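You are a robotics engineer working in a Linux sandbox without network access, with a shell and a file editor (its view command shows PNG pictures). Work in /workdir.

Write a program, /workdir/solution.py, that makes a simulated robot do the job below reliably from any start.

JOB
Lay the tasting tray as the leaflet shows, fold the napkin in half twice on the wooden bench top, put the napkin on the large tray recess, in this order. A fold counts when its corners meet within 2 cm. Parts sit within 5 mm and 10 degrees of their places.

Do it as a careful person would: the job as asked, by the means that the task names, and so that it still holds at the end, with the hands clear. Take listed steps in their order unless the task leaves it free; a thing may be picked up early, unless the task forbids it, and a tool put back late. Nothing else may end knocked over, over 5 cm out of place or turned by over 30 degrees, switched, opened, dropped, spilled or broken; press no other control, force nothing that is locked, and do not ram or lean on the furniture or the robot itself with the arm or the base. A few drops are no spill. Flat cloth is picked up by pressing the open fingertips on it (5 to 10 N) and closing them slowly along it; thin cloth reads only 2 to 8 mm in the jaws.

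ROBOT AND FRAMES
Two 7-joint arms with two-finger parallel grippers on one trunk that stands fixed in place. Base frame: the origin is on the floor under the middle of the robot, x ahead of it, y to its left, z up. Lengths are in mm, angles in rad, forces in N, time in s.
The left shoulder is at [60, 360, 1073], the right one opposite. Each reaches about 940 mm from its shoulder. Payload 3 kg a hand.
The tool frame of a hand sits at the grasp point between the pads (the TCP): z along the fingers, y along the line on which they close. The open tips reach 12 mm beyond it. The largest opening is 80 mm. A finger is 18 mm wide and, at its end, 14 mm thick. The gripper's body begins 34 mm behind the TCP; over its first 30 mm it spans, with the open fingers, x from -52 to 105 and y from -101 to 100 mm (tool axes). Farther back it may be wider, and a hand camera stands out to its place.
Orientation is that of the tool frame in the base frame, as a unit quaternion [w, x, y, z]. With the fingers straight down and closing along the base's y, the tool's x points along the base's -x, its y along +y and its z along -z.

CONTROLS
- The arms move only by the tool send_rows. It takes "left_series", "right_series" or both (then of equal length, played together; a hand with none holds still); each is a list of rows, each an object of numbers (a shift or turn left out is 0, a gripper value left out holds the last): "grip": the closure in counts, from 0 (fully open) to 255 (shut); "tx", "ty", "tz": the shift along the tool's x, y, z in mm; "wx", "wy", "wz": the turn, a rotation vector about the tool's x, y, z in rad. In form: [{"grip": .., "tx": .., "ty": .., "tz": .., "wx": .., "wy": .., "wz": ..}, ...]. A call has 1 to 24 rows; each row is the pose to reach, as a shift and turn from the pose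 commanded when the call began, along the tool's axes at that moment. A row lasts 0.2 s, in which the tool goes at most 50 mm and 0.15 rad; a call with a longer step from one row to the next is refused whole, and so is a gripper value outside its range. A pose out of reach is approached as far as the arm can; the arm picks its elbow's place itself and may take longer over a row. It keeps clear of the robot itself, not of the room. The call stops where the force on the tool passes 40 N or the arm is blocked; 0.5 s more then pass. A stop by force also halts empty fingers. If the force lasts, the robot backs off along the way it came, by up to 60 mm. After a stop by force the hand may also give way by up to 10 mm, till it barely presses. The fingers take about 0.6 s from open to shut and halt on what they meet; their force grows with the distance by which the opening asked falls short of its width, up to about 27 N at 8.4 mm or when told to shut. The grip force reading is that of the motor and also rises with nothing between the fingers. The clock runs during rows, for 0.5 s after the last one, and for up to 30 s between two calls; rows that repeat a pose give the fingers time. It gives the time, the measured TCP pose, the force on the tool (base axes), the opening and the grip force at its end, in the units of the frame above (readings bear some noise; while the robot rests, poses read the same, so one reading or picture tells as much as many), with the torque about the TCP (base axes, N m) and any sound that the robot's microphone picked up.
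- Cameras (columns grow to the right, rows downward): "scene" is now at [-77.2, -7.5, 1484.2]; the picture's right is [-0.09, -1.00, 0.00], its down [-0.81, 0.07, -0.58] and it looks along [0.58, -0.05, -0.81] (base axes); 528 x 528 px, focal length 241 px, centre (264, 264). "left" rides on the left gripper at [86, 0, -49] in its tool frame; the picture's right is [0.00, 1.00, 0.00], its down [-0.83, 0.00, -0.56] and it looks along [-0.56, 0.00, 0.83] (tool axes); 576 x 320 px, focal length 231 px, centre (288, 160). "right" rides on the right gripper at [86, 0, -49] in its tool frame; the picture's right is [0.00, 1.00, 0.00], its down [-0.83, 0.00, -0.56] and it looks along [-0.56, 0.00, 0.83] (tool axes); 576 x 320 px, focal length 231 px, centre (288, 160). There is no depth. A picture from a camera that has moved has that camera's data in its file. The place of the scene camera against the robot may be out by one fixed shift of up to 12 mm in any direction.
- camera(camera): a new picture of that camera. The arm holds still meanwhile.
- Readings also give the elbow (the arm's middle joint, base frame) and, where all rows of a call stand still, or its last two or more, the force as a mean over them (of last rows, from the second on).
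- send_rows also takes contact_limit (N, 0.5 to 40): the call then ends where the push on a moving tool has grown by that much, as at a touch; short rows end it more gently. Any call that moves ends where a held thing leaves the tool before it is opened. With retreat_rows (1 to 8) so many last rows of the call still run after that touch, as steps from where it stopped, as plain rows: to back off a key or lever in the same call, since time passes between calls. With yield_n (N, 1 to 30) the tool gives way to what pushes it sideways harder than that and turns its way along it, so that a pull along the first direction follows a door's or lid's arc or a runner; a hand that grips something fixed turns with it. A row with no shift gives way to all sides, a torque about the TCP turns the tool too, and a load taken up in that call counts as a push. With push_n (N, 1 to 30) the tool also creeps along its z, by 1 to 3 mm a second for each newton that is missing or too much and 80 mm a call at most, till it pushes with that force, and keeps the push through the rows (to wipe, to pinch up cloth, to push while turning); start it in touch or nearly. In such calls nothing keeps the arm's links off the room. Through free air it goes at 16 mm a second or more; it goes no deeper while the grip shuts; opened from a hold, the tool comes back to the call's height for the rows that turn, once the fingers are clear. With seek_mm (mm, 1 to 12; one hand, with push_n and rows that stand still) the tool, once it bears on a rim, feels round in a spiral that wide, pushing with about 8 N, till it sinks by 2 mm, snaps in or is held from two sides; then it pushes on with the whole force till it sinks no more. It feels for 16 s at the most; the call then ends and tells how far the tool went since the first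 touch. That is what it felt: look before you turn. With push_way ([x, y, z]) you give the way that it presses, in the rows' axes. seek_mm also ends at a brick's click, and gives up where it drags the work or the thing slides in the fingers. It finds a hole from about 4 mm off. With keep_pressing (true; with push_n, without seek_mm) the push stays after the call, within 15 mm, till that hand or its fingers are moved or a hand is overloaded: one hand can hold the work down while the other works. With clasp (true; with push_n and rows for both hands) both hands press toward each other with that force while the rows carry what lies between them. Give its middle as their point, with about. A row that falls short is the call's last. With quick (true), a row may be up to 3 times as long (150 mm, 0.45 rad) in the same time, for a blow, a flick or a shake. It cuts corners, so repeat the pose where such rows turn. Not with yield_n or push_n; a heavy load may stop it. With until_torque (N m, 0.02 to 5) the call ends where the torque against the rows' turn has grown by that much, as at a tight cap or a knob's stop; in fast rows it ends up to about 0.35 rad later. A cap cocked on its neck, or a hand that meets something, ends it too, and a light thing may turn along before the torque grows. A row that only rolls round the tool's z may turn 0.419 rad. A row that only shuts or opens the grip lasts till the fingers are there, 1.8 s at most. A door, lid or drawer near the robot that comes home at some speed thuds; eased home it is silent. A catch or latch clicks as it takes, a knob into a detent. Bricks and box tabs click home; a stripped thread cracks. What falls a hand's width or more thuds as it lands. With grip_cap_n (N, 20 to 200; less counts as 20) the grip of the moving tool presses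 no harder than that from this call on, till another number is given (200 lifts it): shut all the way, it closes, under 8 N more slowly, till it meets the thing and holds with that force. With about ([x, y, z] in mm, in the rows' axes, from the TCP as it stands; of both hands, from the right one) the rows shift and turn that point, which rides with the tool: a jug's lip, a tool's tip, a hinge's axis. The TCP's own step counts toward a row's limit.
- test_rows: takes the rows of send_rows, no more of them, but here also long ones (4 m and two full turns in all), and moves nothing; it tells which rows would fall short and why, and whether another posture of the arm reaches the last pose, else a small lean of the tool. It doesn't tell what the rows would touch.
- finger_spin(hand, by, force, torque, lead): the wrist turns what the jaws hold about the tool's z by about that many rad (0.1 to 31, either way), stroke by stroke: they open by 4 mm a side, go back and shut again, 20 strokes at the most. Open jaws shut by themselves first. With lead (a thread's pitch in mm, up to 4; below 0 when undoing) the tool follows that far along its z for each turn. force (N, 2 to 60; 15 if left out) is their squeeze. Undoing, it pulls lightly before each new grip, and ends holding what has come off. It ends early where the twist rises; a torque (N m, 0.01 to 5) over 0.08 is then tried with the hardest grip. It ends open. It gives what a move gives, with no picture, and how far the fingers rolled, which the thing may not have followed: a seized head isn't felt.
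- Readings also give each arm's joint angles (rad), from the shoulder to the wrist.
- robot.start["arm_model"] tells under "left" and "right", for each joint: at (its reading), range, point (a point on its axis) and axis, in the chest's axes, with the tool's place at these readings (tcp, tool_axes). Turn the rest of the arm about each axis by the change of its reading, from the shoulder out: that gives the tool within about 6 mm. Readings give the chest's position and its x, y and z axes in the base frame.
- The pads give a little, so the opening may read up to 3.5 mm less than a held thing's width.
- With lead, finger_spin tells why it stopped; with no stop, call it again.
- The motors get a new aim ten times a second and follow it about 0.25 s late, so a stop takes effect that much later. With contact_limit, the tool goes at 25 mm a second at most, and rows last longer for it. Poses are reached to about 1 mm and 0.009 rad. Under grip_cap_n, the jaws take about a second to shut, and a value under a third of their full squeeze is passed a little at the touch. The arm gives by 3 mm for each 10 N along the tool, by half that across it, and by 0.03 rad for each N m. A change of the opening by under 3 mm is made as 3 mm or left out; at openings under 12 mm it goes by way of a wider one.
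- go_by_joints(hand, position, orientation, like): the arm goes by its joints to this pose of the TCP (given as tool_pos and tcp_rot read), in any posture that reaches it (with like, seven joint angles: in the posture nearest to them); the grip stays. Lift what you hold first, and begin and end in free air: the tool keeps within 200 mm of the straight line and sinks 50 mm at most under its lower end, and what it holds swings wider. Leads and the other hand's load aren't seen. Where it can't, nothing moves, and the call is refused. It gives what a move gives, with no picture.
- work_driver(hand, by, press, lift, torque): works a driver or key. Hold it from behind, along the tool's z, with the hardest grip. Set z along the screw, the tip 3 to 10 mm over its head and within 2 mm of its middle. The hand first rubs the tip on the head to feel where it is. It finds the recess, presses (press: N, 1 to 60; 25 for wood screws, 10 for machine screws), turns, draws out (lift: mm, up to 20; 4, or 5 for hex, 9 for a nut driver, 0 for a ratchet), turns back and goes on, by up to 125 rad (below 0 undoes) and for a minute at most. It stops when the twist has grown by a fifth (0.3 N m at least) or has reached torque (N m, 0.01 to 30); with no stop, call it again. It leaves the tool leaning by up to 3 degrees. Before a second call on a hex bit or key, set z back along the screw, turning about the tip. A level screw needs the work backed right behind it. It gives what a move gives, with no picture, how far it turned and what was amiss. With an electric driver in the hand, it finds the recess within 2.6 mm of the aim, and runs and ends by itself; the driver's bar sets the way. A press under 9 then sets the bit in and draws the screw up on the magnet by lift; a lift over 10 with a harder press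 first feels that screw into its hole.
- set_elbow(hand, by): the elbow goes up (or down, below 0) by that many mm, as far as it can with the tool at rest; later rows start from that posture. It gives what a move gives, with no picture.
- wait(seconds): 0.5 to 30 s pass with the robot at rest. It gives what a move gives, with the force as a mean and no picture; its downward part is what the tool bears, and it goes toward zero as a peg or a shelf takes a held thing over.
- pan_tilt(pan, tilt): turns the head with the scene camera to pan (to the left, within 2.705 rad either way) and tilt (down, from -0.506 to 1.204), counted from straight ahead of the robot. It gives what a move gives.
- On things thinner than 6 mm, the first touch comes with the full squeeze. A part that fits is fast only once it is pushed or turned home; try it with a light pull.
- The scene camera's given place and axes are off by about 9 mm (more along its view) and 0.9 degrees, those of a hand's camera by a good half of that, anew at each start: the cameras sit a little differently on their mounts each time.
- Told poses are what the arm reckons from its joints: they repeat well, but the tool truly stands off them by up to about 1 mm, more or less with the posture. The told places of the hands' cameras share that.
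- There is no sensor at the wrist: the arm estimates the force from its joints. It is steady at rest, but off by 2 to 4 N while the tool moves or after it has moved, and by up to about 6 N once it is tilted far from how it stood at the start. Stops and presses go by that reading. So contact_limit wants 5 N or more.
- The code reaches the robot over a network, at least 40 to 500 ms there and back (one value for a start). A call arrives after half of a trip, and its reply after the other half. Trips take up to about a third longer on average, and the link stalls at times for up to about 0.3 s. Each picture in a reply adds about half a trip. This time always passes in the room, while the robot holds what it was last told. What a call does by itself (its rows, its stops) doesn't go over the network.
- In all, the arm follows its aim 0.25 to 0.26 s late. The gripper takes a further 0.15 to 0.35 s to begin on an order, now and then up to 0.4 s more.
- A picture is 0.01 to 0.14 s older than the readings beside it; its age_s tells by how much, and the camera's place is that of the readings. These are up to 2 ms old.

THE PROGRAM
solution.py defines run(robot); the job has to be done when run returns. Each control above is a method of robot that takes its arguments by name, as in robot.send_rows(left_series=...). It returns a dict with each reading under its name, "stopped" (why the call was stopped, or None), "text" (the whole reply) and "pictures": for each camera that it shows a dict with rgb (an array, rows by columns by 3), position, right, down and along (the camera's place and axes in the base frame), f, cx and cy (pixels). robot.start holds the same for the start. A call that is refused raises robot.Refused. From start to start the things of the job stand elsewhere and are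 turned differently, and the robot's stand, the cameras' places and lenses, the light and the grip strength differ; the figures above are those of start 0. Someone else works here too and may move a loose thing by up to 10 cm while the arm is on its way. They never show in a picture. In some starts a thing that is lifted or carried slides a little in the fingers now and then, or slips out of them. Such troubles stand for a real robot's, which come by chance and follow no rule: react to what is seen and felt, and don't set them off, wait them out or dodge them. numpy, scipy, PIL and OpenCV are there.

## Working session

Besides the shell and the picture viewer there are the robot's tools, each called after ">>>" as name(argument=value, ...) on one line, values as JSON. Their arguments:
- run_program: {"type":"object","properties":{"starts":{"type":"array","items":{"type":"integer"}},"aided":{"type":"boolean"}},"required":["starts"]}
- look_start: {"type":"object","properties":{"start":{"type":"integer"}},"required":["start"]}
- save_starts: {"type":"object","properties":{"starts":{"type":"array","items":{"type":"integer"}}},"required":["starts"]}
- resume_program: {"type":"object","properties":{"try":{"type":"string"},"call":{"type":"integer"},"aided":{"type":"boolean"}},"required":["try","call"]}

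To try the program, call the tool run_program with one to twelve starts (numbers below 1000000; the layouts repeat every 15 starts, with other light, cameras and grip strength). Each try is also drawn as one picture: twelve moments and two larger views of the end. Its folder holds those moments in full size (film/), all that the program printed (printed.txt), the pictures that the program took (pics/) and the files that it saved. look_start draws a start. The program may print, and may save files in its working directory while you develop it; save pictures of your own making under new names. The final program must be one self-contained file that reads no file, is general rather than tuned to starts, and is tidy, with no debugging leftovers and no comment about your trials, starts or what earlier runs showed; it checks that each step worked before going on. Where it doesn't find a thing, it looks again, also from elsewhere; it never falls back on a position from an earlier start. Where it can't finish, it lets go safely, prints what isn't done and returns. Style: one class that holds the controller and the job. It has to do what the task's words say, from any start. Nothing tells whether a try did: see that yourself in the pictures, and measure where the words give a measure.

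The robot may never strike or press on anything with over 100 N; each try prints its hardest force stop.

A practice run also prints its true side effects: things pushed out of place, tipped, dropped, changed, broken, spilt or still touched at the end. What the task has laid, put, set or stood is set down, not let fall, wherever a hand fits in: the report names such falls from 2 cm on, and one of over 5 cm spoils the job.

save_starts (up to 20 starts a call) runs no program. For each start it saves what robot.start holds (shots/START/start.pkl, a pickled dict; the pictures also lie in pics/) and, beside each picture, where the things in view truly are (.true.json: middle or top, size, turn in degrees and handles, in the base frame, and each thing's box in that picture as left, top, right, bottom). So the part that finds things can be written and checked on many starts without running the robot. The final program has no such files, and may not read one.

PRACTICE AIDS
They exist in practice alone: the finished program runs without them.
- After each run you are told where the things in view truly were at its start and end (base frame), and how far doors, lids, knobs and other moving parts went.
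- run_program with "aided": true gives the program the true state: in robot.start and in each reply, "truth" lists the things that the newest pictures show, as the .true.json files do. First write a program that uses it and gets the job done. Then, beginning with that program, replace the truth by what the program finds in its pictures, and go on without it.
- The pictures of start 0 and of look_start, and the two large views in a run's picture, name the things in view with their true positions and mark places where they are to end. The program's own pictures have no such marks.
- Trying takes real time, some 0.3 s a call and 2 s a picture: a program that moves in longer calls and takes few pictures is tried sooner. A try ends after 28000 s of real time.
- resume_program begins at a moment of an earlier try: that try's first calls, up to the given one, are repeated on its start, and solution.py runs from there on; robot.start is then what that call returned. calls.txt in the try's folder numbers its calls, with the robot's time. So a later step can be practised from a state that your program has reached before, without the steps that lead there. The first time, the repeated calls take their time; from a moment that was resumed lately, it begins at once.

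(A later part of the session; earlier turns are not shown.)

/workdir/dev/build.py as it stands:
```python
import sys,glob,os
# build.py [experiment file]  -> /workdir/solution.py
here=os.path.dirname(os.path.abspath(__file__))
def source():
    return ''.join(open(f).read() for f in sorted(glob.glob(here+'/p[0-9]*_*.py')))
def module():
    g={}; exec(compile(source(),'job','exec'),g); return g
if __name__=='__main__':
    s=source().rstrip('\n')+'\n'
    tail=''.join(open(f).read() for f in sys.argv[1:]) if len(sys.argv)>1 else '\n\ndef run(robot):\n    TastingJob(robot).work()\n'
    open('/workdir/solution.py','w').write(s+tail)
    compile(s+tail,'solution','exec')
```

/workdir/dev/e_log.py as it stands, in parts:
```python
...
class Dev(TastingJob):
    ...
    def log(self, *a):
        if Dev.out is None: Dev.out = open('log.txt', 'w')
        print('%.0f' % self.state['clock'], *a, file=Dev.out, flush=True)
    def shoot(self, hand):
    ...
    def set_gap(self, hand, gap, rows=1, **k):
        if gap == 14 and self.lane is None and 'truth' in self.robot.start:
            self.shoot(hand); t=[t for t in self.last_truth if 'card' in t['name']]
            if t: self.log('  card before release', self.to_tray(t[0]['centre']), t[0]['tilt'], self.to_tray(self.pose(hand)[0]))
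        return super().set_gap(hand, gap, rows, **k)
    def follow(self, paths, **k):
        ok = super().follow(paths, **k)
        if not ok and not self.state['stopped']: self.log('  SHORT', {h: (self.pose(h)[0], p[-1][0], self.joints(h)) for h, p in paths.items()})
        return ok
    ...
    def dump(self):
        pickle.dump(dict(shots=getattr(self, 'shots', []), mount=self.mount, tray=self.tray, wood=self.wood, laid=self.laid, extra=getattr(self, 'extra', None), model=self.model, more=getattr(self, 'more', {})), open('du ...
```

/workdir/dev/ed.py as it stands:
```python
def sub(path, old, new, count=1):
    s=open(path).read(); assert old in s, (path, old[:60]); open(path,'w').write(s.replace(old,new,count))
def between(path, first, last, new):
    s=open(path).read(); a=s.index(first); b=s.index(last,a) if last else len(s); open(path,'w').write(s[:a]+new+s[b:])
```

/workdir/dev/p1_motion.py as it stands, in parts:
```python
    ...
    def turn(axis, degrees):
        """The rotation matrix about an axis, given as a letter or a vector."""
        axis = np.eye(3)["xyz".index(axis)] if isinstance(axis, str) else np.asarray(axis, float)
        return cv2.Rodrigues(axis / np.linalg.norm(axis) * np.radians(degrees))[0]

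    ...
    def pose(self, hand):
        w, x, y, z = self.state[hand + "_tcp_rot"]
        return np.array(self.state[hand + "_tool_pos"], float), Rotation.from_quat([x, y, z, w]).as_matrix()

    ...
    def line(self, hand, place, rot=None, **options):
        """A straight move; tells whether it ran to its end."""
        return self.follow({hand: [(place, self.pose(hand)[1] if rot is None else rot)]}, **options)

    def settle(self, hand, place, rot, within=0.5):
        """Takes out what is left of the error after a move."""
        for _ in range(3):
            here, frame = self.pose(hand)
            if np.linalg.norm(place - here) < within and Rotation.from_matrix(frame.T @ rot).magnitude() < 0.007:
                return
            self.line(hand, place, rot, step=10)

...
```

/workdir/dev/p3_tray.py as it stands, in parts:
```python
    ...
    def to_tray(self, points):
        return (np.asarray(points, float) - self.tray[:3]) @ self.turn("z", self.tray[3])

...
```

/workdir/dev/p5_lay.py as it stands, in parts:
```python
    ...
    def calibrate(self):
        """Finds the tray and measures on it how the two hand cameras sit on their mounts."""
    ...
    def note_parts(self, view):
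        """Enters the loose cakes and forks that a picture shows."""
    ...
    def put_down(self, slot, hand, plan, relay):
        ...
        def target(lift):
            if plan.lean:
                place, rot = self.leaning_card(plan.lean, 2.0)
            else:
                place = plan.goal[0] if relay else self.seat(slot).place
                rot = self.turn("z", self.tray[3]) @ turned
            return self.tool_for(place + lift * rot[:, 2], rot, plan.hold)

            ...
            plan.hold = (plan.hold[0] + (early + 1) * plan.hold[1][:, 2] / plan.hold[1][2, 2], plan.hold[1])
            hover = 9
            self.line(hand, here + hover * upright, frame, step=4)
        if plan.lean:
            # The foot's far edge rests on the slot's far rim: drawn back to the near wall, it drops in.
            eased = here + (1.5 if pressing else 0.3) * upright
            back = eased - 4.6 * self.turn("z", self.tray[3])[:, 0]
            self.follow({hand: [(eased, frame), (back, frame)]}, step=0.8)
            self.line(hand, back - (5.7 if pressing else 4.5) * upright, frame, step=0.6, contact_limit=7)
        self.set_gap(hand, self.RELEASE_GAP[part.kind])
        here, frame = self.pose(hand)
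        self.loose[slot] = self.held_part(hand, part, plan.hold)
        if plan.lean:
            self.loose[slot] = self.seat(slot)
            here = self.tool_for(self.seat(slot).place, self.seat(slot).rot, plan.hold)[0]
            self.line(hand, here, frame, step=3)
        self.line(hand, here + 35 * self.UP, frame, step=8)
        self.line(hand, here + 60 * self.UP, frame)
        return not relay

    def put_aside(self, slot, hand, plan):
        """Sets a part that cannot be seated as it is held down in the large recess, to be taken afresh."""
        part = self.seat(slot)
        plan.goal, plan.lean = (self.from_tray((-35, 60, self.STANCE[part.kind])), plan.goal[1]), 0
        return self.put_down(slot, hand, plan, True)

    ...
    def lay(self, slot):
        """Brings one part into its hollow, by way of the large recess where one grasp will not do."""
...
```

```bash
cd /workdir/dev; cat e_log.py e_d2.py; cat dd.py; sed -n 1,60p p4_parts.py; sed -n 1,40p p3_tray.py; ls /workdir/runs 2>/dev/null | tail -5; ls /workdir
```

```text
import pickle, traceback, time, os
np.set_printoptions(precision=1, suppress=True, linewidth=170)
class Dev(TastingJob):
    out = None
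    def log(self, *a):
        if Dev.out is None: Dev.out = open('log.txt', 'w')
        print('%.0f' % self.state['clock'], *a, file=Dev.out, flush=True)
    def shoot(self, hand):
        o = self.robot.camera(camera=hand)
        v = self.as_view(hand, o['pictures'][hand], self.pose(hand), self.gap(hand))
        v.truth = o.get('truth', [])
        self.last_truth = v.truth
        self.shots = getattr(self, 'shots', [])
        import inspect
        tag = '/'.join(f.function for f in inspect.stack()[1:5] if f.function not in ('look_at', 'wrapped', 'run', '<listcomp>', '<module>', '_run_code', '_run_module_as_main'))
        v.index = len(self.shots)
        self.shots.append(dict(hand=hand, pic=o['pictures'][hand], tool=v.tool, gap=v.gap, truth=v.truth, tag=tag, clock=self.state['clock'],
                               tray=None if self.tray is None else self.tray.copy(), other=self.pose('left' if hand == 'right' else 'right')))
        nap = [t for t in v.truth if t['name'] == 'napkin']
        if nap and getattr(self, 'show_napkin', False): self.log('   shot', v.index, hand, tag, np.array(nap[0]['own_corners']).astype(int).tolist(), nap[0]['lies_open'])
        return v
    def call(self, control, **a):
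        ok = super().call(control, **a)
        if not ok: self.log('  STOP', self.state['stopped'][:70].replace('the force on the tool','F').replace('stopped in ','').replace('changed by as much as','chg'), 'z', [(round(float(self.pose(h)[0][2]),1), self.state[h+'_force']) for h in self.HANDS if h+'_series' in a])
        extra = [x for x in self.state['text'].split('\n') if not x.startswith(('left', 'right', 'chest', 'head', 'clock', 'stopped'))]
        extra = [x for x in extra if x.strip() and 'stops so far' not in x and 'picture' not in x]
        if extra: self.log('  TEXT', str(extra)[:160])
        return ok
    def truth_of(self, part):
        key = {'cake': 'petit', 'fork': 'fork'}.get(part.kind, 'card')
        c = part.place + (27 * part.rot[:, 0] if part.kind == 'fork' else -5.5 * part.rot[:, 2] if part.kind == 'card' else 0)
        T = [t for t in self.last_truth if key in t['name']]
        if not T: return ''
        t = min(T, key=lambda t: np.linalg.norm(t['centre'] - c))
        return 'err %s yaw %.0f tilt %s/%.0f' % (c - t['centre'], self.wrap(self.heading(part.rot[:, 0]) - t['yaw'] - 90, 90), t['tilt'], np.degrees(np.arccos(min(1, part.rot[2, 2]))))
    def inspect(self, slot):
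        p = super().inspect(slot); self.log('inspect', slot, p.place, '%.2f' % p.support, self.truth_of(p)); return p
    def search_for(self, slot):
        self.log('search', slot); super().search_for(slot)
    def pick(self, slot, hand, plan):
        ok = super().pick(slot, hand, plan)
        self.log('pick', slot, hand, ok, 'cost %.1f' % plan.cost, plan.hold[0], 'pitch %.0f' % np.degrees(np.arcsin(plan.hold[1][2, 0])), 'lean', plan.lean, 'gap', self.gap(hand), self.state[hand + '_grasp_force']); return ok
    def put_down(self, slot, hand, plan, relay):
        h = plan.hold[0].copy()
        try: r = super().put_down(slot, hand, plan, relay)
        except self.Trouble as e: self.log('TROUBLE', e); raise
        if np.abs(h - plan.hold[0]).max() > 1: self.log('  HOLD changed', slot, h, plan.hold[0])
        return r
    def route(self, slot, hand, hold, place, rot):
        t = time.process_time(); w = super().route(slot, hand, hold, place, rot)
        top = max(p[2] for p, _ in w) - self.bench - hold[0][2] - self.STANCE[self.loose[slot].kind]
        self.log('  route', slot, len(w), 'top %.0f' % top, 'HIGH' if top > 45 else '', 'cpu %.1f' % (time.process_time() - t)); return w
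    def carry(self, slot, hand, hold, place, rot):
        try: super().carry(slot, hand, hold, place, rot)
        finally:
            if 'truth' in self.robot.start:
                self.shoot(hand); self.log('  carried', slot, self.gap(hand), self.truth_of(self.held_part(hand, self.loose[slot], hold)))
    def set_gap(self, hand, gap, rows=1, **k):
        if gap == 14 and self.lane is None and 'truth' in self.robot.start:
            self.shoot(hand); t=[t for t in self.last_truth if 'card' in t['name']]
            if t: self.log('  card before release', self.to_tray(t[0]['centre']), t[0]['tilt'], self.to_tray(self.pose(hand)[0]))
        return super().set_gap(hand, gap, rows, **k)
    def follow(self, paths, **k):
        ok = super().follow(paths, **k)
        if not ok and not self.state['stopped']: self.log('  SHORT', {h: (self.pose(h)[0], p[-1][0], self.joints(h)) for h, p in paths.items()})
        return ok
    def measure_seated(self, slot, views):
        part, ok = super().measure_seated(slot, views)
        self.log('seated', slot, ok, part.place - self.seat(slot).place, '%.2f' % part.support, self.truth_of(part)); return part, ok
    def dump(self):
        pickle.dump(dict(shots=getattr(self, 'shots', []), mount=self.mount, tray=self.tray, wood=self.wood, laid=self.laid, extra=getattr(self, 'extra', None), model=self.model, more=getattr(self, 'more', {})), open('dump.pkl', 'wb'))


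class Dr(Dev):
    dropped = False
    def note(self, t): self.log('NOTE', t)
    def carry(self, slot, hand, hold, place, rot):
        if slot == 'card' and not self.dropped:
            self.dropped = True
            here, frame = self.pose(hand)
            way = self.route(slot, hand, hold, place, rot)
            Y = (45, -5, 45, -50, -90)[int(self.robot.start['pictures']['scene']['rgb'].astype(np.int64).sum()) % 5]
            n = next((i for i, (s, r) in enumerate(way) if self.to_tray(s)[1] < Y), len(way) - 1)
            hs = ndimage.maximum_filter1d([s[2] for s, _ in way], 5)
            P = [(np.r_[s[:2], h], r) for (s, r), h in zip(way, hs)]
            self.follow({hand: P[:n + 1:2]}, step=30)
            p, R = self.pose(hand); self.log('DROP', Y, self.to_tray(p))
            self.follow({hand: [(p + [0, -k, 3 * k], R, 6) for k in (0, 2, 6, 10)]}, step=30)
            self.set_gap(hand, 0)
            raise self.Trouble('dropped on purpose')
        super().carry(slot, hand, hold, place, rot)
    def truth_of(self, part):
        if part.kind != 'fallen card': return super().truth_of(part)
        T = [t for t in self.last_truth if 'card' in t['name']]
        if not T: return ''
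        t = T[0]
        return 'FALLEN err %s yaw %.0f/%.0f slope %.0f/%.0f' % (part.place - 5.7 * part.rot[:, 0] - t['centre'], self.heading(part.rot[:, 0]), t['yaw'] + 90, np.degrees(np.arcsin(part.rot[2, 0])), 90 - t['tilt'])
    def draw_card_clear(self):
        self.log('DRAW from', self.to_tray(self.loose['card'].place)); r = super().draw_card_clear(); self.log('DRAWN', r, self.to_tray(self.loose['card'].place), self.pose('right')[1][:, 2] * 10); return r
    def stand_card_up(self, turn):
        self.log('STAND'); super().stand_card_up(turn)
    def holding(self, hand, part):
        ok = super().holding(hand, part)
        if 'card' in part.kind and self.dropped and hand == 'left': self.shoot(hand); self.log('  holding', ok, self.gap(hand), [(t['centre'], t['tilt'], t['yaw']) for t in self.last_truth if 'card' in t['name']])
        return ok


def run(robot):
    j = Dr(robot)
    try:
        for view in j.calibrate():
            j.note_parts(view)
        for slot in j.CAKES + ("card",):
            if slot not in j.loose: j.search_for(slot)
        for slot in j.CAKES:
            j.lay(slot)
        j.log('CAKES')
        j.lay('card')
        j.check_tray(); j.log('DONE')
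    except Exception:
        j.log(traceback.format_exc())
    j.dump()
import build,pickle,numpy as np,cv2,glob
from tl import *
from types import SimpleNamespace as N
np.set_printoptions(precision=1,suppress=True,linewidth=170)
J=build.module()['TastingJob']
start=pickle.load(open('/workdir/shots/0/start.pkl','rb'))
def dump(run):
    d=pickle.load(open(sorted(glob.glob('/workdir/runs/'+run))[-1]+'/dump.pkl','rb'))
    j=J(N(start=start,Refused=KeyError)); j.mount=d['mount']; j.tray=d['tray']; j.wood=d['wood']; j.extra=d.get('extra')
    V=[]
    for i,s in enumerate(d['shots']):
        v=j.as_view(s['hand'],s['pic'],s['tool'],s['gap']); v.truth=s['truth']; v.tag=s['tag']; v.index=i; v.clock=s['clock']; v.tray=s['tray']; v.other=s['other']; V.append(v)
    return j,V
def zoom(v,box=None,s=3):
    im=v.rgb.astype(np.uint8)
    im=cv2.resize(im,None,fx=s,fy=s,interpolation=cv2.INTER_CUBIC)
    return im
def dots(im,px,s,c,r=1):
    for p in np.reshape(px,(-1,2)):
        if np.isfinite(p).all(): cv2.circle(im,(int(round((p[0]+.5)*s)),int(round((p[1]+.5)*s))),r,c,-1)
    # ------------------------------------------------------------------ colours

    @staticmethod
    def chroma(rgb):
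        logs = np.log(rgb + 4.0)
        return np.stack([logs[..., 0] - logs[..., 1], logs[..., 2] - logs[..., 1]], -1)

    def bench_samples(self, view):
        """Colours of the bench around the tray, most of which are bare wood."""
        points = self.grid((-230, -220), (170, 580), 6, -self.TRAY_BASE).reshape(-1, 3)
        pixels = self.project(view, self.from_tray(points[(np.abs(points[:, :2]) > self.TRAY_HALF + 8).any(1)]))
        return self.sample(view.smooth, pixels)[self.sample(view.clear, pixels) > 0.99]

    def learn_wood(self, view):
        """Takes the bench's wood as the reference that cancels this camera's colour cast."""
        tints = self.chroma(self.bench_samples(view))
        tints = tints[tints[:, 0] - tints[:, 1] > 0.25]
        tint = np.median(tints, 0)
        for _ in range(5):
            tint = tints[np.linalg.norm(tints - tint, axis=1) < 0.08].mean(0)
        self.wood[view.hand] = tint

    def tones(self, view):
        """Three images that are zero on lit wood: rosy (against green), cool (against warm) and light."""
        if not hasattr(view, "tones"):
            tint = self.chroma(view.smooth) - self.wood[view.hand]
            rosy, cool = tint @ [0.85, 0.5], tint @ [-0.5, 0.85]
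            light = np.log(view.smooth[..., 1] + 4.0)
            woody = (np.abs(rosy) < 0.035) & (np.abs(cool) < 0.08)
            light -= np.percentile(light[woody] if woody.sum() > 2000 else light, 60)
            view.tones = np.stack([rosy, cool, light], -1).astype(np.float32)
        return view.tones

    def likeness(self, view, name):
        """An image that is one where the colour is that of the named thing, and zero where it is not."""
        rosy, cool, light = np.moveaxis(self.tones(view), -1, 0)

        def ramp(values, none, full):
            return np.clip((values - none) / (full - none), 0, 1)

        if name in ("lemon", "pistachio"):
            yellow = np.maximum(ramp(rosy - 0.3 * cool, -0.27, -0.21), ramp(view.smooth[..., 0], 245, 252))
            return ramp(rosy, -0.07, -0.16) * ramp(cool, 0.24, 0.14) * (yellow if name == "lemon" else 1 - yellow)
        if name == "raspberry":
            return ramp(rosy, 0.1, 0.21) * ramp(cool, 0.45, 0.35) * ramp(cool - 0.15 * light, -0.02, 0.08)
        if name == "chocolate":
            return ramp(light, -0.05, -0.4) * ramp(rosy, 0.01, 0.05) * ramp(rosy, 0.22, 0.17) * ramp(cool, 0.36, 0.28)
        if name.endswith("card"):
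            return ramp(cool, 0.02, 0.16) * ramp(cool, 0.4, 0.3) * ramp(np.abs(rosy), 0.12, 0.07)
        if name == "napkin":
            return (ramp(cool, 0.18, 0.3) * ramp(rosy, -0.04, -0.08) * ramp(rosy + 0.1 * cool, -0.3, -0.22)
                    * ramp(view.smooth[..., 0], 235, 215))
        return ramp(cool, 0.12, 0.38) * ramp(light, -0.05, -0.45) * ramp(rosy, -0.1, -0.06)

    # ------------------------------------------------------------------ finding the parts

    # Half sizes and edge radius of what is fitted: a whole cake, a fork's handle, the card's paper.
    SHAPES = {"cake": ((21.0, 21.0, 17.0), 4.0), "fork": ((38.0, 5.8, 6.0), 2.0), "card": ((0.6, 44.0, 27.8), 0.3),
              "fallen card": ((27.5, 44.0, 0.6), 0.3)}
    # The height of that shape's middle above what the part stands on.
    # ------------------------------------------------------------------ the tray

    # In the tray's frame, x runs to its back, y to its left, and z is zero on the floor of the hollows.
    TRAY_HALF = np.array([110.0, 212.5])
    TRAY_BASE = 8.7
    TRAY_DEPTH = 3.6
    # Each hollow's middle and half sizes, named by what the leaflet puts there.
    HOLLOWS = {"napkin": (0.0, 102.3, 102.0, 102.0),
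               "lemon": (12.0, -43.0, 23.0, 23.0), "raspberry": (12.0, -109.1, 23.0, 23.0),
               "pistachio": (-58.1, -43.0, 23.0, 23.0), "chocolate": (-58.1, -109.1, 23.0, 23.0),
               "card": (78.2, -100.1, 5.3, 45.9),
               "inner fork": (-22.0, -159.2, 66.9, 7.8), "outer fork": (-22.0, -193.3, 66.9, 7.8)}

    def from_tray(self, points, tray=None):
        tray = self.tray if tray is None else tray
        return np.asarray(points, float) @ self.turn("z", tray[3]).T + tray[:3]

    def to_tray(self, points):
        return (np.asarray(points, float) - self.tray[:3]) @ self.turn("z", self.tray[3])

    @property
    def bench(self):
        return self.tray[2] - self.TRAY_BASE

    def search_tray(self, view, height):
        """The tray's rough pose (x, y, z, yaw) in a picture, and how well it matches."""
        cell = 3.0
        middle = self.on_level(view, view.centre, height)
        points = self.grid(middle[:2] - [350, 520], middle[:2] + [400, 520], cell, height)
        pixels = self.project(view, points)
        seen = self.sample(view.clear, pixels) > 0.99
        level = np.log(self.sample(view.smooth[..., 1], pixels) + 10)
        level = np.where(seen, level - np.median(level[seen]), 0).astype(np.float32)
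        patch = self.grid((-105, -210), (106, 211), cell, 0.0)
        best = (-1.0, None)
        for yaw in range(-24, 25, 3):
            local = patch @ self.turn("z", yaw)
            pattern = -(np.abs(local[..., :2]) < self.TRAY_HALF).all(-1).astype(np.float32)
            for x, y, half_x, half_y in self.HOLLOWS.values():
                pattern[(np.abs(local[..., 0] - x) < half_x) & (np.abs(local[..., 1] - y) < half_y)] = 0.3
064_start28
064_start3
064_start31
064_start4
064_start7
dev
pics
runs
shots
solution.py
start0
```

```bash
cd /workdir/dev; sed -n 268,442p p5_lay.py
```

```text
        rot = part.rot if tilted else self.turn("z", self.heading(part.rot[:, 0]))
        others, beside_goal = self.obstacles(slot), self.obstacles(slot, rim=False)
        width = self.WIDTH[part.kind]
        if part.kind == "fallen card":
            # Where it leans on something, the hand's body sets a limit to the slant.
            rot = rot @ self.turn("y", max(np.degrees(np.arcsin(rot[2, 0])) - 20, 0))
        stands = [(0.0, part.place, rot, (5, 8, 14, 22))]
        if part.kind == "card":
            # Far out, the fingers can only come at a slant; they then tip the card onto the near edge of its foot.
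            heel, tipped = np.array([4.3, 0, self.STANCE["card"]]), rot @ self.turn("y", -17)
            stands.append((12.0, part.place + (tipped - rot) @ heel, tipped, (46,)))
        options = []
        for (effort, middle, rot, extras), (cost, *hold) in itertools.product(stands, self.holds(part)):
            place, frame = self.tool_for(middle, rot, hold)
            if place[2] - self.hand_depth(frame, boxes=slice(0, 2)) < self.bench + 12:
                continue
            rooms = {width + extra: min(self.clearance(place, frame, width + extra, others), 6) for extra in extras}
            gap = max(rooms, key=lambda gap: rooms[gap] + gap / 6 if rooms[gap] > 0 else -gap)
            room = rooms[gap]
            cost += effort + 0.5 * (6 - room) + (10 if room < 0 else 0) + (3 if gap < width + 6 else 0)
            for extra, there, turned, lean in self.goals(slot, relay):
                end, end_frame = self.tool_for(there, turned, hold)
                end_frame = self.turn(turned[:, 1], -lean) @ end_frame
                if part.kind == "cake" and not relay:
                    extra += abs(self.heading(-end_frame[:, 0])) / 60
                if part.kind == "fork" and not relay:
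                    extra += max(3 - self.clearance(end, end_frame, self.RELEASE_GAP["fork"], beside_goal), 0)
                options.append(Record(cost=cost + extra, hold=hold, pick=(place, frame), gap=gap, tight=room < 0,
                                      goal=(there, turned), lean=lean, end=(end, end_frame)))
        postures = {}

        def posture(pose, lift):
            key = np.round(np.r_[pose[0], pose[1].ravel()], 2).tobytes()
            if key not in postures:
                postures[key] = self.reaches(hand, *pose, lift)
            return postures[key]

        for plan in sorted((plan for plan in options if plan.cost < 35), key=lambda plan: plan.cost):
            first = posture(plan.pick, 70)
            if first is None or self.clearance(*plan.end, self.RELEASE_GAP[part.kind], beside_goal) < -0.5:
                continue
            last = posture(plan.end, 45)
            if last is not None and abs(last[6] - first[6]) < 3.9:
                return plan
        return None

    # ------------------------------------------------------------------ picking and placing

    def holding(self, hand, part):
        gap = self.gap(hand)
        return gap > 0.3 and abs(gap - self.WIDTH[part.kind] + 1) < 4.5 and self.state[hand + "_grasp_force"] > 5

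    def between_fingers(self, rot):
        """The steepest way up that runs between the fingers."""
        return self.unit(self.UP - rot[2, 1] * rot[:, 1])

    def pick(self, slot, hand, plan):
        """Takes hold of a part; tells whether it was still there and is now in the fingers."""
        part = self.loose[slot]
        place, rot = plan.pick
        up = self.between_fingers(rot)
        self.take_turn(hand)
        self.set_gap(hand, 80)
        if not self.travel(hand, place + 70 * up, rot):
            return False
        view = self.shoot(hand)
        if part.kind != "card":
            seen = self.fit_part(part, [view], self.LYING_SLACK[part.kind] * [1, 1, 0.1, 0.1, 0.1, 1], (4, 2))
            if (seen.support < 0.4 and not seen.pearls) or np.linalg.norm(seen.place - part.place) > 3.5:
                return False
            place = place + (seen.place - part.place) / 2
        self.follow({hand: [(place + 50 * up, rot, plan.gap), (place + 45 * up, rot, plan.gap)]})
        self.settle(hand, place + 45 * up, rot)
        # A fallen card's foot stands out so little that a fingertip has to rest on the paper beside it.
        deeper = 6.0 * (part.kind == "fallen card")
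        if (not self.line(hand, place - deeper * up, rot, step=2.5, contact_limit=8)
                and self.pose(hand)[0][2] > place[2] + 4.5 + deeper / 2):
            self.line(hand, place + 70 * up, rot)
            return False
        self.set_gap(hand, 0, grip_cap_n=20)
        self.call("wait", seconds=0.5)
        if not self.holding(hand, part):
            self.set_gap(hand, plan.gap)
            self.line(hand, place + 70 * up, rot)
            return False
        here, frame = self.pose(hand)
        if not deeper:
            plan.hold = (plan.hold[0] + plan.hold[1] @ (frame.T @ (here - place) * [1, 0, 1]), plan.hold[1])
        return True

    def held_part(self, hand, part, hold):
        """A part with the pose that it has if it is still held so."""
        place, frame = self.pose(hand)
        rot = frame @ hold[1].T
        return Record(**{**vars(part), "place": place - rot @ hold[0], "rot": rot})

    def relief(self, without):
        """A function that gives the height of what stands at or close beside points, apart from one part."""
        cell, low = 2.0, np.array([-420.0, -480.0])
        cells = self.grid(low, (200, 800), cell, 0.0)[..., :2]
        heights = np.where((np.abs(cells) < self.TRAY_HALF).all(-1), self.TRAY_DEPTH, self.PLATE - self.TRAY_BASE)

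        def indices(points):
            found = ((self.to_tray(points)[..., :2] - low) / cell).round().astype(int)
            return tuple(np.moveaxis(np.clip(found, 0, np.array(heights.shape) - 1), -1, 0))

        points = self.obstacles(without, rim=False)
        np.maximum.at(heights, indices(points), points[:, 2] - self.tray[2])
        heights = cv2.dilate(heights, cv2.getStructuringElement(cv2.MORPH_ELLIPSE, (9, 9))) + self.tray[2]
        return lambda points: heights[indices(points)]

    def underside(self, part, hold):
        """Points under the hand and under the part that it holds (tool frame), and the room that each needs."""
        hand = [(x, y, high[2]) for low, high in self.hand_boxes(self.WIDTH[part.kind])
                for x in np.linspace(low[0], high[0], 2 + int((high[0] - low[0]) / 12))
                for y in np.linspace(low[1], high[1], 2 + int((high[1] - low[1]) / 12))]
        shape = (self.surface_points(part) - part.place) @ part.rot
        shape = np.unique(shape[:, :2].round(), axis=0)
        if part.kind == "fork":
            shape = np.r_[shape[::2], shape[::2] + [54, 0]]
        held = (np.c_[shape, np.full(len(shape), -self.STANCE[part.kind])] - hold[0]) @ hold[1]
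        return np.r_[hand, held], np.r_[np.full(len(hand), 3.0), np.full(len(held), self.HEADROOM[part.kind])]

    def turning(self, hand, place, rot):
        """Orientations from the hand's present one to another, the way round that the wrist allows."""
        frame, wrist = self.pose(hand)[1], self.posture(hand, place, rot)
        change = self.heading(rot[:, 1]) - self.heading(frame[:, 1])
        expected = 0.0 if wrist is None else np.degrees(wrist[6] - self.joints(hand)[6]) * self.WRIST_SENSE[hand]
        change = expected + self.wrap(change - expected)
        rest = Rotation.from_matrix((self.turn("z", change) @ frame).T @ rot).as_rotvec()
        return [self.turn("z", t * change) @ frame @ cv2.Rodrigues(t * rest)[0]
                for t in np.linspace(0, 1, 2 + int(abs(change) / 12))]

    def route(self, slot, hand, hold, place, rot):
        """The lowest way for a held part to a pose of the tool: to a spot with room to turn, then in from one side."""
        part, (here, frame) = self.loose[slot], self.pose(hand)
        relief, (points, room) = self.relief(slot), self.underside(part, hold)
        upright = self.turn("z", self.heading((rot @ hold[1].T)[:, 0])) @ hold[1]
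        turns = self.turning(hand, place, rot if part.kind != "card" else upright)

        def leg(start, end, rots):
            spots = np.linspace(start, end, max(len(rots), 2 + int(np.linalg.norm((end - start)[:2]) / 10)))
            rots = np.array([rots[int(t)] for t in np.linspace(0.5, len(rots) - 0.5, len(spots))])
            offsets = np.einsum("kij,nj->kni", rots, points)
            needs = (relief(spots[:, None] + offsets) + room - offsets[..., 2]).max(1)
            return [(np.r_[spot[:2], need], rot) for spot, need, rot in zip(spots, needs, rots)]

        def within_reach(way):
            return all(self.posture(hand, *way[k]) is not None for k in {0, len(way) // 2, -1})

        goal, lean = self.to_tray(place), Rotation.from_matrix(turns[-1].T @ rot).as_rotvec()
        leaning = [turns[-1] @ cv2.Rodrigues(t * lean)[0] for t in np.linspace(0, 1, 6)]
        pivots = [here] + [self.from_tray((x, y, 0)) for x in (-215, -165, -45, 0)
                           for y in (goal[1], goal[1] - 75, 60, 110, self.to_tray(here)[1])]
        outs = [leg(here, pivot, turns[:1]) + spin for pivot in pivots if within_reach(spin := leg(pivot, pivot, turns))]
        ways = [leg(here, place, turns + leaning)]
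        for shift in ((0, 0, 0), (-60, 0, 0), (-150, 0, 0), (0, -70, 0), (0, 80, 0), (0, 125, 0), (-20, 125, 0)):
            entry = self.from_tray(goal + shift)
            for before, after in [(leaning, leaning[-1:])] + [(leaning[:1], leaning)] * (part.kind == "card"):
                last = leg(entry, place, after)
                if within_reach(last):
                    ways += [out + leg(out[-1][0], entry, before) + last for out in outs]

        def cost(way):
            heights = np.array([spot[2] for spot, _ in way]) - self.bench - hold[0][2] - self.STANCE[part.kind]
            slants = [1 - (turned @ hold[1].T)[2, 2] for _, turned in way]
            return heights.max() + np.sum(heights + 10) / 120 + 6 * np.sum(slants)

        ways.sort(key=cost)
        return next((way for way in ways[:25] if all(self.posture(hand, *pose) is not None for pose in way[::4])), ways[0])

    def carry(self, slot, hand, hold, place, rot):
        """Carries a held part to a pose of the tool, close over what is under it so that it cannot fall far."""
        part, (here, frame) = self.loose[slot], self.pose(hand)
        way = self.route(slot, hand, hold, place, rot)
```

```bash
cd /workdir/runs; for d in 063_* 064_*; do echo "== $d"; grep -n -B4 -A3 "card before release" $d/log.txt | grep -E "STOP|before release|seated card|pick card|HOLD" | cut -c1-170; grep "pick card" $d/log.txt | cut -c1-120; done 2>&1 | head -190
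```

```text
== 063_start46
23-303 pick card right True cost 13.0 [-0.  -0.   9.3] pitch 0 lean 21 gap 1.8 21.6
26:331   card before release [  66.7 -100.1   33.5] 22 [ 60.8 -99.8  47.3]
27-347 seated card True [0.  0.5 0.6] 0.90 err [-0.1 -0.   0.3] yaw 0 tilt 0/1
303 pick card right True cost 13.0 [-0.  -0.   9.3] pitch 0 lean 21 gap 1.8 21.6
== 063_start47
25-310   STOP row 10 (right hand): the held thing left the tool; the comm z [(828.3, [1.5, -3.7, 4.0])]
29:310   card before release [53.8 46.3  3.6] 94 [35.6 18.7 79.9]
301 pick card right True cost 3.0 [0.  0.1 8.5] pitch -24 lean 17 gap 1.6 26.1
366 pick card right True cost 2.2 [-33.5   0.   14.5] pitch 8 lean 0 gap 11.2 16.6
448 pick card right True cost 0.0 [0.  0.7 9.7] pitch 0 lean 17 gap 1.6 26.0
== 063_start48
23-282 pick card right True cost 1.0 [-0.  -0.1  9. ] pitch -8 lean 17 gap 1.7 18.0
26-311   STOP row 15 (right hand): F changed by as mu z [(797.6, [-2.1, 1.3, -0.4])]
27:315   card before release [ 66.7 -99.5  33.7] 18 [  62.4 -100.2   46.7]
28-329 seated card True [0.4 0.7 1. ] 0.95 err [ 0.1 -1.1  0.6] yaw 0 tilt 0/0
282 pick card right True cost 1.0 [-0.  -0.1  9. ] pitch -8 lean 17 gap 1.7 18.0
== 063_start49
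26-310 pick card right True cost 0.0 [0.  0.3 9.1] pitch 0 lean 17 gap 1.7 19.7
29-334   STOP row 16 (right hand): F changed by as mu z [(799.2, [-0.8, -0.4, 0.9])]
30:338   card before release [  68.2 -100.8   34.4] 18 [ 63.1 -99.4  48.6]
31-351 seated card True [ 0.4 -0.8  0.9] 0.91 err [-0.5  0.  -0.2] yaw 0 tilt 0/0
310 pick card right True cost 0.0 [0.  0.3 9.1] pitch 0 lean 17 gap 1.7 19.7
== 063_start50
32-420 pick card right True cost 0.0 [-0.  -1.   9.2] pitch 0 lean 17 gap 1.7 23.8
35-450   STOP row 4 (right hand): F changed by as muc z [(817.0, [-1.4, 0.2, 2.3])]
36:470   card before release [  66.4 -102.6   31.9] 18 [  57.7 -101.4   63.5]
37-477   HOLD changed card [-0.  -1.   9.2] [-0.  -1.  27.4]
38-486 seated card True [ 0.1 -2.2  0.6] 0.95 err [0.8 0.  2. ] yaw -1 tilt 0/1
420 pick card right True cost 0.0 [-0.  -1.   9.2] pitch 0 lean 17 gap 1.7 23.8
== 063_start51
29-357 pick card right True cost 0.0 [0.  0.  8.1] pitch 0 lean 17 gap 1.9 19.2
32:387   card before release [ 67.5 -99.8  33.3] 18 [ 63.6 -99.8  46.7]
33-400 seated card True [ 0.1 -0.1  0.8] 0.94 err [-0.9 -0.3  0.8] yaw 0 tilt 0/0
357 pick card right True cost 0.0 [0.  0.  8.1] pitch 0 lean 17 gap 1.9 19.2
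== 063_start52
26-320   STOP row 6 (right hand): the held thing left the tool; the comma z [(829.4, [-1.7, 0.6, 1.7])]
30:320   card before release [84.3 35.9  8.5] 90 [36.9  9.3 80.9]
312 pick card right True cost 12.0 [-0.  -0.2  9.2] pitch 0 lean 17 gap 1.7 17.8
== 063_start53
31-390 pick card right True cost 0.0 [0.  0.1 9. ] pitch 0 lean 17 gap 1.7 20.1
34:418   card before release [ 67.  -97.8  33.3] 18 [ 63.3 -99.1  45.7]
35-432 seated card True [0.7 1.9 0.7] 0.91 err [-0.7 -0.4  0.6] yaw -0 tilt 0/0
390 pick card right True cost 0.0 [0.  0.1 9. ] pitch 0 lean 17 gap 1.7 20.1
== 063_start56
23-288 pick card right True cost 1.0 [0.  0.9 8.5] pitch -8 lean 17 gap 1.6 17.4
26:319   card before release [  67.5 -101.    33.8] 17 [ 62.8 -99.4  47. ]
27-333 seated card True [ 0.3 -0.3  1.1] 0.92 err [-0.6  0.2  0.5] yaw -0 tilt 0/0
288 pick card right True cost 1.0 [0.  0.9 8.5] pitch -8 lean 17 gap 1.6 17.4
== 063_start57
29-301 pick card right True cost 0.0 [0.  0.6 8.8] pitch 0 lean 17 gap 1.7 17.1
32-324   STOP row 16 (right hand): F changed by as mu z [(798.3, [-4.4, 0.2, 0.9])]
33:327   card before release [ 67.8 -99.2  33.8] 17 [  63.3 -100.    46.6]
34-340 seated card True [0.3 0.6 1.3] 0.94 err [-1.  -0.2  0.8] yaw -0 tilt 0/0
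301 pick card right True cost 0.0 [0.  0.6 8.8] pitch 0 lean 17 gap 1.7 17.1
== 063_start58
43-454   STOP row 11 (right hand): F changed by as mu z [(807.7, [-2.6, -0.6, 0.4])]
44-468   STOP row 8 (right hand): F changed by as muc z [(807.8, [-2.1, -1.3, 1.6])]
45:472   card before release [ 67.1 -99.   33.3] 18 [  59.8 -100.2   55.8]
46-478   HOLD changed card [0.  0.1 8.6] [ 0.   0.1 19.2]
47-487 seated card True [0.9 1.4 0. ] 0.90 err [-0.7 -0.1  0. ] yaw 1 tilt 0/1
426 pick card right True cost 0.0 [0.  0.1 8.6] pitch 0 lean 17 gap 1.6 23.8
== 063_start59
28-322 pick card right True cost 0.0 [-0.  -0.3  8.5] pitch 0 lean 17 gap 1.6 18.7
31:347   card before release [ 68.  -99.   33.5] 18 [  63.6 -100.6   46.9]
32-361 seated card True [0.3 0.3 1. ] 0.88 err [-0.3 -0.9  0.8] yaw -0 tilt 0/0
322 pick card right True cost 0.0 [-0.  -0.3  8.5] pitch 0 lean 17 gap 1.6 18.7
== 064_start1
35:366   card before release [67.6 49.1  3.2] 94 [ 12.   39.8 111.7]
354 pick card right True cost 13.0 [0.  1.3 9.7] pitch 0 lean 21 gap 1.6 23.3
== 064_start12
31:309   card before release [ 64.4 -91.9  39.8] 1 [  52.8 -100.1  108.6]
33-341 pick card right True cost 14.4 [ 0.   0.2 20.9] pitch 0 lean 17 gap 1.7 17.5
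36-352   STOP row 16 (right hand): F changed by as mu z [(810.2, [-0.8, 0.4, -0.1])]
37:356   card before release [  66.3 -100.1   34.8] 18 [ 58.4 -99.7  59.7]
38-369 seated card True [1.5 0.4 0.7] 0.96 err [0.2 0.1 0.1] yaw 0 tilt 0/0
298 pick card right True cost 0.0 [0.  0.5 9. ] pitch 0 lean 17 gap 1.7 17.7
341 pick card right True cost 14.4 [ 0.   0.2 20.9] pitch 0 lean 17 gap 1.7 17.5
== 064_start13
29:310   card before release [ 66.2 -94.3  39.7] 0 [  52.5 -101.8  110.8]
31-345 pick card right True cost 14.4 [-0.  -0.9 20.8] pitch 0 lean 17 gap 1.7 18.4
42-399   STOP row 14 (right hand): F changed by as mu z [(810.0, [-0.6, 3.0, -1.4])]
43-403   STOP row 8 (right hand): F changed by as muc z [(807.0, [0.7, 1.3, 2.5])]
44:403   card before release [  67.8 -101.5   33.7] 17 [  60.  -100.3   58.7]
45-417 seated card True [ 0.4 -0.7  0.1] 0.85 err [ 0.2  0.8 -0.2] yaw 1 tilt 0/0
298 pick card right True cost 0.0 [-0.  -0.7  8.5] pitch 0 lean 17 gap 1.7 21.8
345 pick card right True cost 14.4 [-0.  -0.9 20.8] pitch 0 lean 17 gap 1.7 18.4
385 pick card right True cost 14.4 [ 0.   0.  21.2] pitch 0 lean 17 gap 1.7 18.3
== 064_start14
36:364   card before release [ 63.3 -79.5  38.5] 0 [ 52.2 -89.6 111.5]
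38-398 pick card right True cost 14.4 [ 0.   0.1 21. ] pitch 0 lean 17 gap 1.8 23.4
41-411   STOP row 16 (right hand): F changed by as mu z [(811.6, [-1.8, -0.1, 0.9])]
42:415   card before release [ 68.3 -99.7  34.5] 18 [  59.  -100.9   60.5]
43-430 seated card True [ 0.3 -0.9  1.1] 0.85 err [-0.7 -0.8  0.9] yaw 0 tilt 0/0
351 pick card right True cost 0.0 [0.  0.3 9.2] pitch 0 lean 17 gap 1.8 23.1
398 pick card right True cost 14.4 [ 0.   0.1 21. ] pitch 0 lean 17 gap 1.8 23.4
== 064_start16
26-263   STOP row 9 (right hand): the held thing left the tool; the comma z [(824.6, [-0.2, -0.6, 0.9])]
30:266   card before release [-160.7  361.7   -5.7] 94 [-214.   338.5  106.5]
32-316   STOP row 21 (left hand): F changed by as muc z [(756.6, [0.7, -1.1, 1.6])]
260 pick card right True cost 13.0 [0.  0.7 9.3] pitch 0 lean 21 gap 1.8 22.9
319 pick card left True cost 0.0 [-33.5   0.   14.5] pitch 0 lean 0 gap 11.2 17.1
377 pick card left True cost 0.0 [-33.5   0.   14.5] pitch 0 lean 0 gap 11.2 19.9
456 pick card right True cost 3.0 [0.  0.4 8.8] pitch -16 lean 21 gap 1.8 22.3
== 064_start19
29:297   card before release [29.4 39.8 36.5] 3 [ 20.1  28.7 111.6]
31-337 pick card right True cost 0.0 [-0.  -0.3  8.9] pitch 0 lean 17 gap 1.8 16.7
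34-349   STOP row 5 (right hand): F changed by as muc z [(812.9, [-0.9, -1.0, 0.7])]
35-360   STOP row 9 (right hand): F changed by as muc z [(810.3, [0.0, 0.3, 1.5])]
36:360   card before release [  67.6 -101.1   34.5] 18 [  58.6 -100.7   61.8]
37-366   HOLD changed card [-0.  -0.3  8.9] [-0.  -0.3 25.2]
38-373 seated card True [-0.3 -1.   1.3] 0.88 err [-1.3  0.9  1.1] yaw 0 tilt 0/0
288 pick card right True cost 0.0 [0.  0.5 8.9] pitch 0 lean 17 gap 1.8 16.4
337 pick card right True cost 0.0 [-0.  -0.3  8.9] pitch 0 lean 17 gap 1.8 16.7
== 064_start22
30:301   card before release [57.7  2.7 38.7] 7 [ 47.4 -12.6 109.2]
32-338 pick card right True cost 12.0 [-0.  -0.3  9.5] pitch 0 lean 17 gap 1.6 24.5
35-357   STOP row 15 (right hand): F changed by as mu z [(802.6, [-2.8, -1.3, 1.5])]
36:361   card before release [ 66.  -98.6  38.7] 19 [  61.7 -100.3   51.2]
37-376 seated card False [-0.1 -0.9  2.8] 0.79 err [-0.1 -0.6 -0.6] yaw 1 tilt 3/4
39-405 pick card right True cost 14.7 [-0.   0.3 20.7] pitch 0 lean 17 gap 1.6 24.8
42-418   STOP row 15 (right hand): F changed by as mu z [(813.5, [-1.3, 0.9, 0.9])]
43:422   card before release [ 66.6 -99.3  36.7] 17 [ 58.8 -99.8  61.8]
44-434 seated card False [ 0.8 -0.1  2.4] 0.87 err [-0.1 -0.8 -1. ] yaw 0 tilt 3/3
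46-463 pick card right True cost 14.9 [-0.  -0.1 21.6] pitch 0 lean 17 gap 1.4 25.0
49-481   STOP row 6 (right hand): F changed by as muc z [(810.2, [0.9, 0.6, 2.1])]
50:481   card before release [ 68.5 -98.6  33.7] 18 [  59.3 -100.6   61.9]
51-494 seated card True [ 0.9  0.8 -0.2] 0.82 err [-0.  -0.7 -0.6] yaw 0 tilt 0/1
290 pick card right True cost 12.0 [0.  0.1 8.5] pitch 0 lean 17 gap 1.6 25.1
338 pick card right True cost 12.0 [-0.  -0.3  9.5] pitch 0 lean 17 gap 1.6 24.5
405 pick card right True cost 14.7 [-0.   0.3 20.7] pitch 0 lean 17 gap 1.6 24.8
463 pick card right True cost 14.9 [-0.  -0.1 21.6] pitch 0 lean 17 gap 1.4 25.0
== 064_start28
29:326   card before release [32.  41.1 36.5] 3 [ 21.1  29.  112. ]
32-385 pick card right True cost 2.0 [-0.  -0.3  8.4] pitch -16 lean 17 gap 1.8 17.8
35:404   card before release [  68.2 -101.7   36.5] 18 [  63.8 -100.4   50.2]
36-418 seated card False [ 0.8 -1.6  2.6] 0.89 err [-0.7  0.  -0.6] yaw 0 tilt 3/3
47-486 pick card right True cost 14.4 [ 0.   0.1 21.5] pitch 0 lean 17 gap 1.5 17.4
50:504   card before release [  68.7 -101.    33.5] 19 [  59.3 -100.5   60.2]
51-518 seated card True [ 0.7 -0.5  0.8] 0.87 err [-0.3  0.2  0.6] yaw 0 tilt 0/0
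316 pick card right True cost 0.0 [0.  0.6 9.1] pitch 0 lean 17 gap 1.8 17.5
385 pick card right True cost 2.0 [-0.  -0.3  8.4] pitch -16 lean 17 gap 1.8 17.8
450 pick card right True cost 14.9 [ 0.   0.2 21.7] pitch 0 lean 17 gap 1.8 18.1
486 pick card right True cost 14.4 [ 0.   0.1 21.5] pitch 0 lean 17 gap 1.5 17.4
== 064_start3
31:325   card before release [ 61.7 -53.5  40.4] 1 [ 47.4 -62.7 110.2]
33-362 pick card right True cost 14.4 [-0.  -0.4 20.9] pitch 0 lean 17 gap 1.8 19.0
36-381   STOP row 12 (right hand): F changed by as mu z [(814.8, [-2.5, -1.2, 0.0])]
37:397   card before release [  66.6 -101.    34.4] 18 [  57.  -100.2   64.3]
38-403   HOLD changed card [-0.  -0.4 20.9] [-0.  -0.4 28.2]
39-411 seated card True [ 0.1 -1.   0.7] 0.90 err [-0.2  1.2 -0.4] yaw -0 tilt 0/1
313 pick card right True cost 1.0 [-0.  -0.1  8.8] pitch -8 lean 17 gap 1.8 19.8
362 pick card right True cost 14.4 [-0.  -0.4 20.9] pitch 0 lean 17 gap 1.8 19.0
== 064_start31
29:289   card before release [34.5 42.8 37.2] 3 [ 18.4  30.8 108.2]
31-328 pick card right True cost 13.0 [0.  0.1 9.5] pitch 0 lean 21 gap 1.7 17.8
34-351   STOP row 16 (right hand): F changed by as mu z [(799.2, [-1.8, -0.3, 1.2])]
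35-356   STOP row 8 (right hand): F changed by as muc z [(796.6, [-0.1, -1.0, 2.6])]
36:356   card before release [ 65.2 -99.   36.2] 21 [ 59.7 -99.6  48.8]
37-369 seated card True [ 0.2 -0.4  0.5] 0.95 err [-0.8 -1.7 -0.4] yaw 0 tilt 0/1
278 pick card right True cost 13.0 [-0.  -0.1  8.9] pitch 0 lean 21 gap 1.8 16.2
328 pick card right True cost 13.0 [0.  0.1 9.5] pitch 0 lean 21 gap 1.7 17.8
== 064_start4
26-373   STOP row 4 (right hand): the held thing left the tool; the comma z [(831.3, [0.2, -0.1, -0.2])]
30:376   card before release [-50.  129.2  33.3] 0 [-22.6  82.1 113. ]
33-424 pick card right True cost 0.0 [0.  0.4 8.8] pitch 0 lean 17 gap 1.5 26.2
36-443   STOP row 16 (right hand): F changed by as mu z [(800.7, [-0.5, -1.1, 1.2])]
37-448   STOP row 8 (right hand): F changed by as muc z [(800.6, [0.6, -0.3, 1.7])]
38:448   card before release [  64.8 -100.5   38.3] 17 [ 61.3 -99.2  51.9]
39-463 seated card False [ 0.4 -2.4  0.3] 0.38 err [-29.2  -3.5  27.7] yaw 1 tilt 99/22
367 pick card right True cost 0.0 [0.  0.2 9.9] pitch 0 lean 17 gap 1.5 26.0
424 pick card right True cost 0.0 [0.  0.4 8.8] pitch 0 lean 17 gap 1.5 26.2
== 064_start7
30:298   card before release [ 67.2 -80.5  39.2] 1 [ 52.  -90.7 110.1]
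32-333 pick card right True cost 5.4 [ 0.   0.2 21.1] pitch -24 lean 17 gap 1.6 20.9
35-349   STOP row 7 (right hand): F changed by as muc z [(808.6, [4.2, 0.8, 0.0])]
36:349   card before release [ 67.  -99.5  33.2] 18 [ 58.9 -99.5  59.8]
37-364 seated card True [ 0.4 -0.1  0. ] 0.71 err [-0.1 -0.3  0.1] yaw -0 tilt 0/1
287 pick card right True cost 12.0 [0.  0.3 9.7] pitch 0 lean 17 gap 1.6 20.8
333 pick card right True cost 5.4 [ 0.   0.2 21.1] pitch -24 lean 17 gap 1.6 20.9
```

```bash
cd /workdir/runs; sed -n 30,38p 064_start28/log.txt | cut -c1-200; awk '$0 ~ /39[0-9]\.|40[0-6]\./' 064_start28/calls.txt | cut -c1-220 | head -30; head -3 064_start28/calls.txt | cut -c1-200; sed -n 60,66p /workdir/dev/p4_parts.py; cat /workdir/dev/mr.py
```

```text
343 search card
366 inspect card [ 852.3 -198.8  791.3] 0.89 err [-0.8  1.   0.8] yaw -1 tilt 3/3
385 pick card right True cost 2.0 [-0.  -0.3  8.4] pitch -16 lean 17 gap 1.8 17.8
385   route card 22 top 42  cpu 0.7
389   carried card 1.8 err [-0.1  0.8  0.6] yaw 1 tilt 17/17
404   card before release [  68.2 -101.7   36.5] 18 [  63.8 -100.4   50.2]
418 seated card False [ 0.8 -1.6  2.6] 0.89 err [-0.7  0.  -0.6] yaw 0 tilt 3/3
421 search card
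431 inspect card [ 907.3 -339.7  790.6] 0.81 err [-0.7  0.   0.1] yaw 0 tilt 3/3
237 390.6 s send_rows
238 391.5 s send_rows
239 392.3 s send_rows
240 396.2 s send_rows
241 400.0 s send_rows
242 402.3 s send_rows
243 404.3 s send_rows
244 404.6 s camera
245 406.1 s send_rows
1 1.9 s go_by_joints
2 4.8 s go_by_joints
3 4.9 s camera
    # The height of that shape's middle above what the part stands on.
    STANCE = {"cake": 17.0, "fork": 6.0, "card": 38.8, "fallen card": 2.2}
    CAKES = ("lemon", "raspberry", "pistachio", "chocolate")

    def new_part(self, name, place, yaw):
        kind = "cake" if name in self.CAKES else name
        return Record(name=name, kind=kind, place=np.array(place, float), rot=self.turn("z", yaw), support=0.0)
# mr.py MARKER e_x.py RUN... : dev build for resume_program at the (last) log line of each RUN that holds MARKER (RUN@call gives the call)
import sys,pickle,base64,glob,build,os,re
S=[]
for run in sys.argv[3:]:
    run,*at=run.split('@')
    d='/workdir/runs/'+run
    D=pickle.load(open(d+'/dump.pkl','rb')); D.pop('shots'); D.pop('extra',None)
    calls=[(int(l.split()[0]),float(l.split()[1]),l.split()[3]) for l in open(d+'/calls.txt') if l[0].isdigit()]
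    if at: c=[x for x in calls if x[0]==int(at[0])][0]
    else:
        t=float([l for l in open(d+'/log.txt') if re.search(sys.argv[1],l)][-1].split()[0])
        c=[x for x in calls if x[1]<t+0.9][-1]
    S.append((c[1],D)); print(run,c)
src=build.source().rstrip('\n')+'\n'+open('e_log.py').read()+open('e_cloth.py').read()+'''
import base64
def resumed(robot, cls=None):
    S = pickle.loads(base64.b64decode(%r))
    D = min(S, key=lambda s: abs(s[0] - robot.start['clock']))[1]
    robot.start.setdefault('arm_model', D['model'])
    j = (cls or Cl)(robot)
    j.mount, j.tray, j.wood, j.laid = D['mount'], D['tray'], D['wood'], D['laid']
    j.more = dict(D.get('more', {}))
    for k, v in j.more.items(): setattr(j, k, v)
    return j
'''%base64.b64encode(pickle.dumps(S)).decode()+open(sys.argv[2]).read()
open('/workdir/solution.py','w').write(src); compile(src,'s','exec')
```

```bash
cd /workdir/dev; cp p5_lay.py old14_p5.txt; python3 - <<'E'
from ed import *
between('p5_lay.py','''        if plan.lean:
            # The foot's far edge rests''','''step=0.6, contact_limit=7)
''','''        if plan.lean:
            self.work_foot_in(hand, *target(0), upright, pressing)
''') if False else None
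s=open('p5_lay.py').read()
a=s.index("        if plan.lean:\n            # The foot's far edge rests")
b=s.index("        self.set_gap(hand, self.RELEASE_GAP[part.kind])\n        here, frame = self.pose(hand)\n        self.loose[slot] = self.held_part")
s=s[:a]+"        if plan.lean:\n            self.work_foot_in(hand, *target(0), upright, pressing)\n"+s[b:]
s=s.replace('''    def put_aside(self, slot, hand, plan):''','''    def work_foot_in(self, hand, place, rot, upright, pressing):
        """The leaning card's foot rests on the slot's far rim: drawn back to the near wall, it drops in.
        Where it stays high it is on the rim at one end, and is tried again a little to either side."""
        along, across, _ = self.turn("z", self.tray[3]).T
        heights = []
        for side in (0.0, 2.4, -2.4, 0.0):
            if heights:
                self.line(hand, self.pose(hand)[0] + 6 * upright, step=3)
                self.settle(hand, place + side * across + 9 * upright, rot, within=0.4)
                pressing = self.line(hand, place + side * across - 0.5 * upright, rot, step=1.3, contact_limit=7)
            here, frame = self.pose(hand)
            eased = here + (1.5 if pressing else 0.3) * upright
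            self.follow({hand: [(eased, frame), (eased - 4.0 * along, frame)]}, step=0.8)
            self.line(hand, eased - 4.0 * along - (5.7 if pressing else 4.5) * upright, frame, step=0.6, contact_limit=7)
            heights.append((self.pose(hand)[0] - place)[2])
            if heights[-1] < max(2.4, max(heights) - 1.8):
                return

    def put_aside(self, slot, hand, plan):''')
open('p5_lay.py','w').write(s)
E
cat > e_f1.py <<'E'


class Ft(Dev):
    def note(self, t): self.log('NOTE', t)
    off = 0.0
    inside = False
    def leaning_card(self, lean, shift):
        p, r = super().leaning_card(lean, shift)
        return p + self.off * self.turn('z', self.tray[3])[:, 1], r
    def call(self, control, **a):
        ok = super().call(control, **a)
        if self.inside:
            self.shoot('right'); t = [t for t in self.last_truth if 'card' in t['name']]
            self.log('    ', len(a.get('right_series', [])), 'lim' if 'contact_limit' in a else '   ', ok, self.to_tray(self.pose('right')[0]) - self.ref, self.state['right_force'], self.to_tray(t[0]['centre']) if t else '', t[0]['tilt'] if t else '')
        return ok
    def work_foot_in(self, hand, place, rot, upright, pressing):
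        self.ref = self.to_tray(place)
        self.log('FOOT off', self.off, pressing, self.to_tray(self.pose(hand)[0]) - self.ref, self.state['right_force'])
        self.inside = True
        super().work_foot_in(hand, place, rot, upright, pressing)
        self.inside = False


def run(robot):
    j = Ft(robot)
    try:
        for view in j.calibrate():
            j.note_parts(view)
        k = int(robot.start['pictures']['scene']['rgb'].astype(np.int64).sum())
        for off in ((3, 0, -3), (-3, 2, 0), (0, -2, 3))[k % 3]:
            j.off = off
            if 'card' in j.laid: j.loose['card'] = j.laid.pop('card')
            j.lay('card')
        j.log('DONE')
    except Exception:
        j.log(traceback.format_exc())
    j.dump()
E
python3 build.py e_log.py e_f1.py
```

```text
(no output)
```

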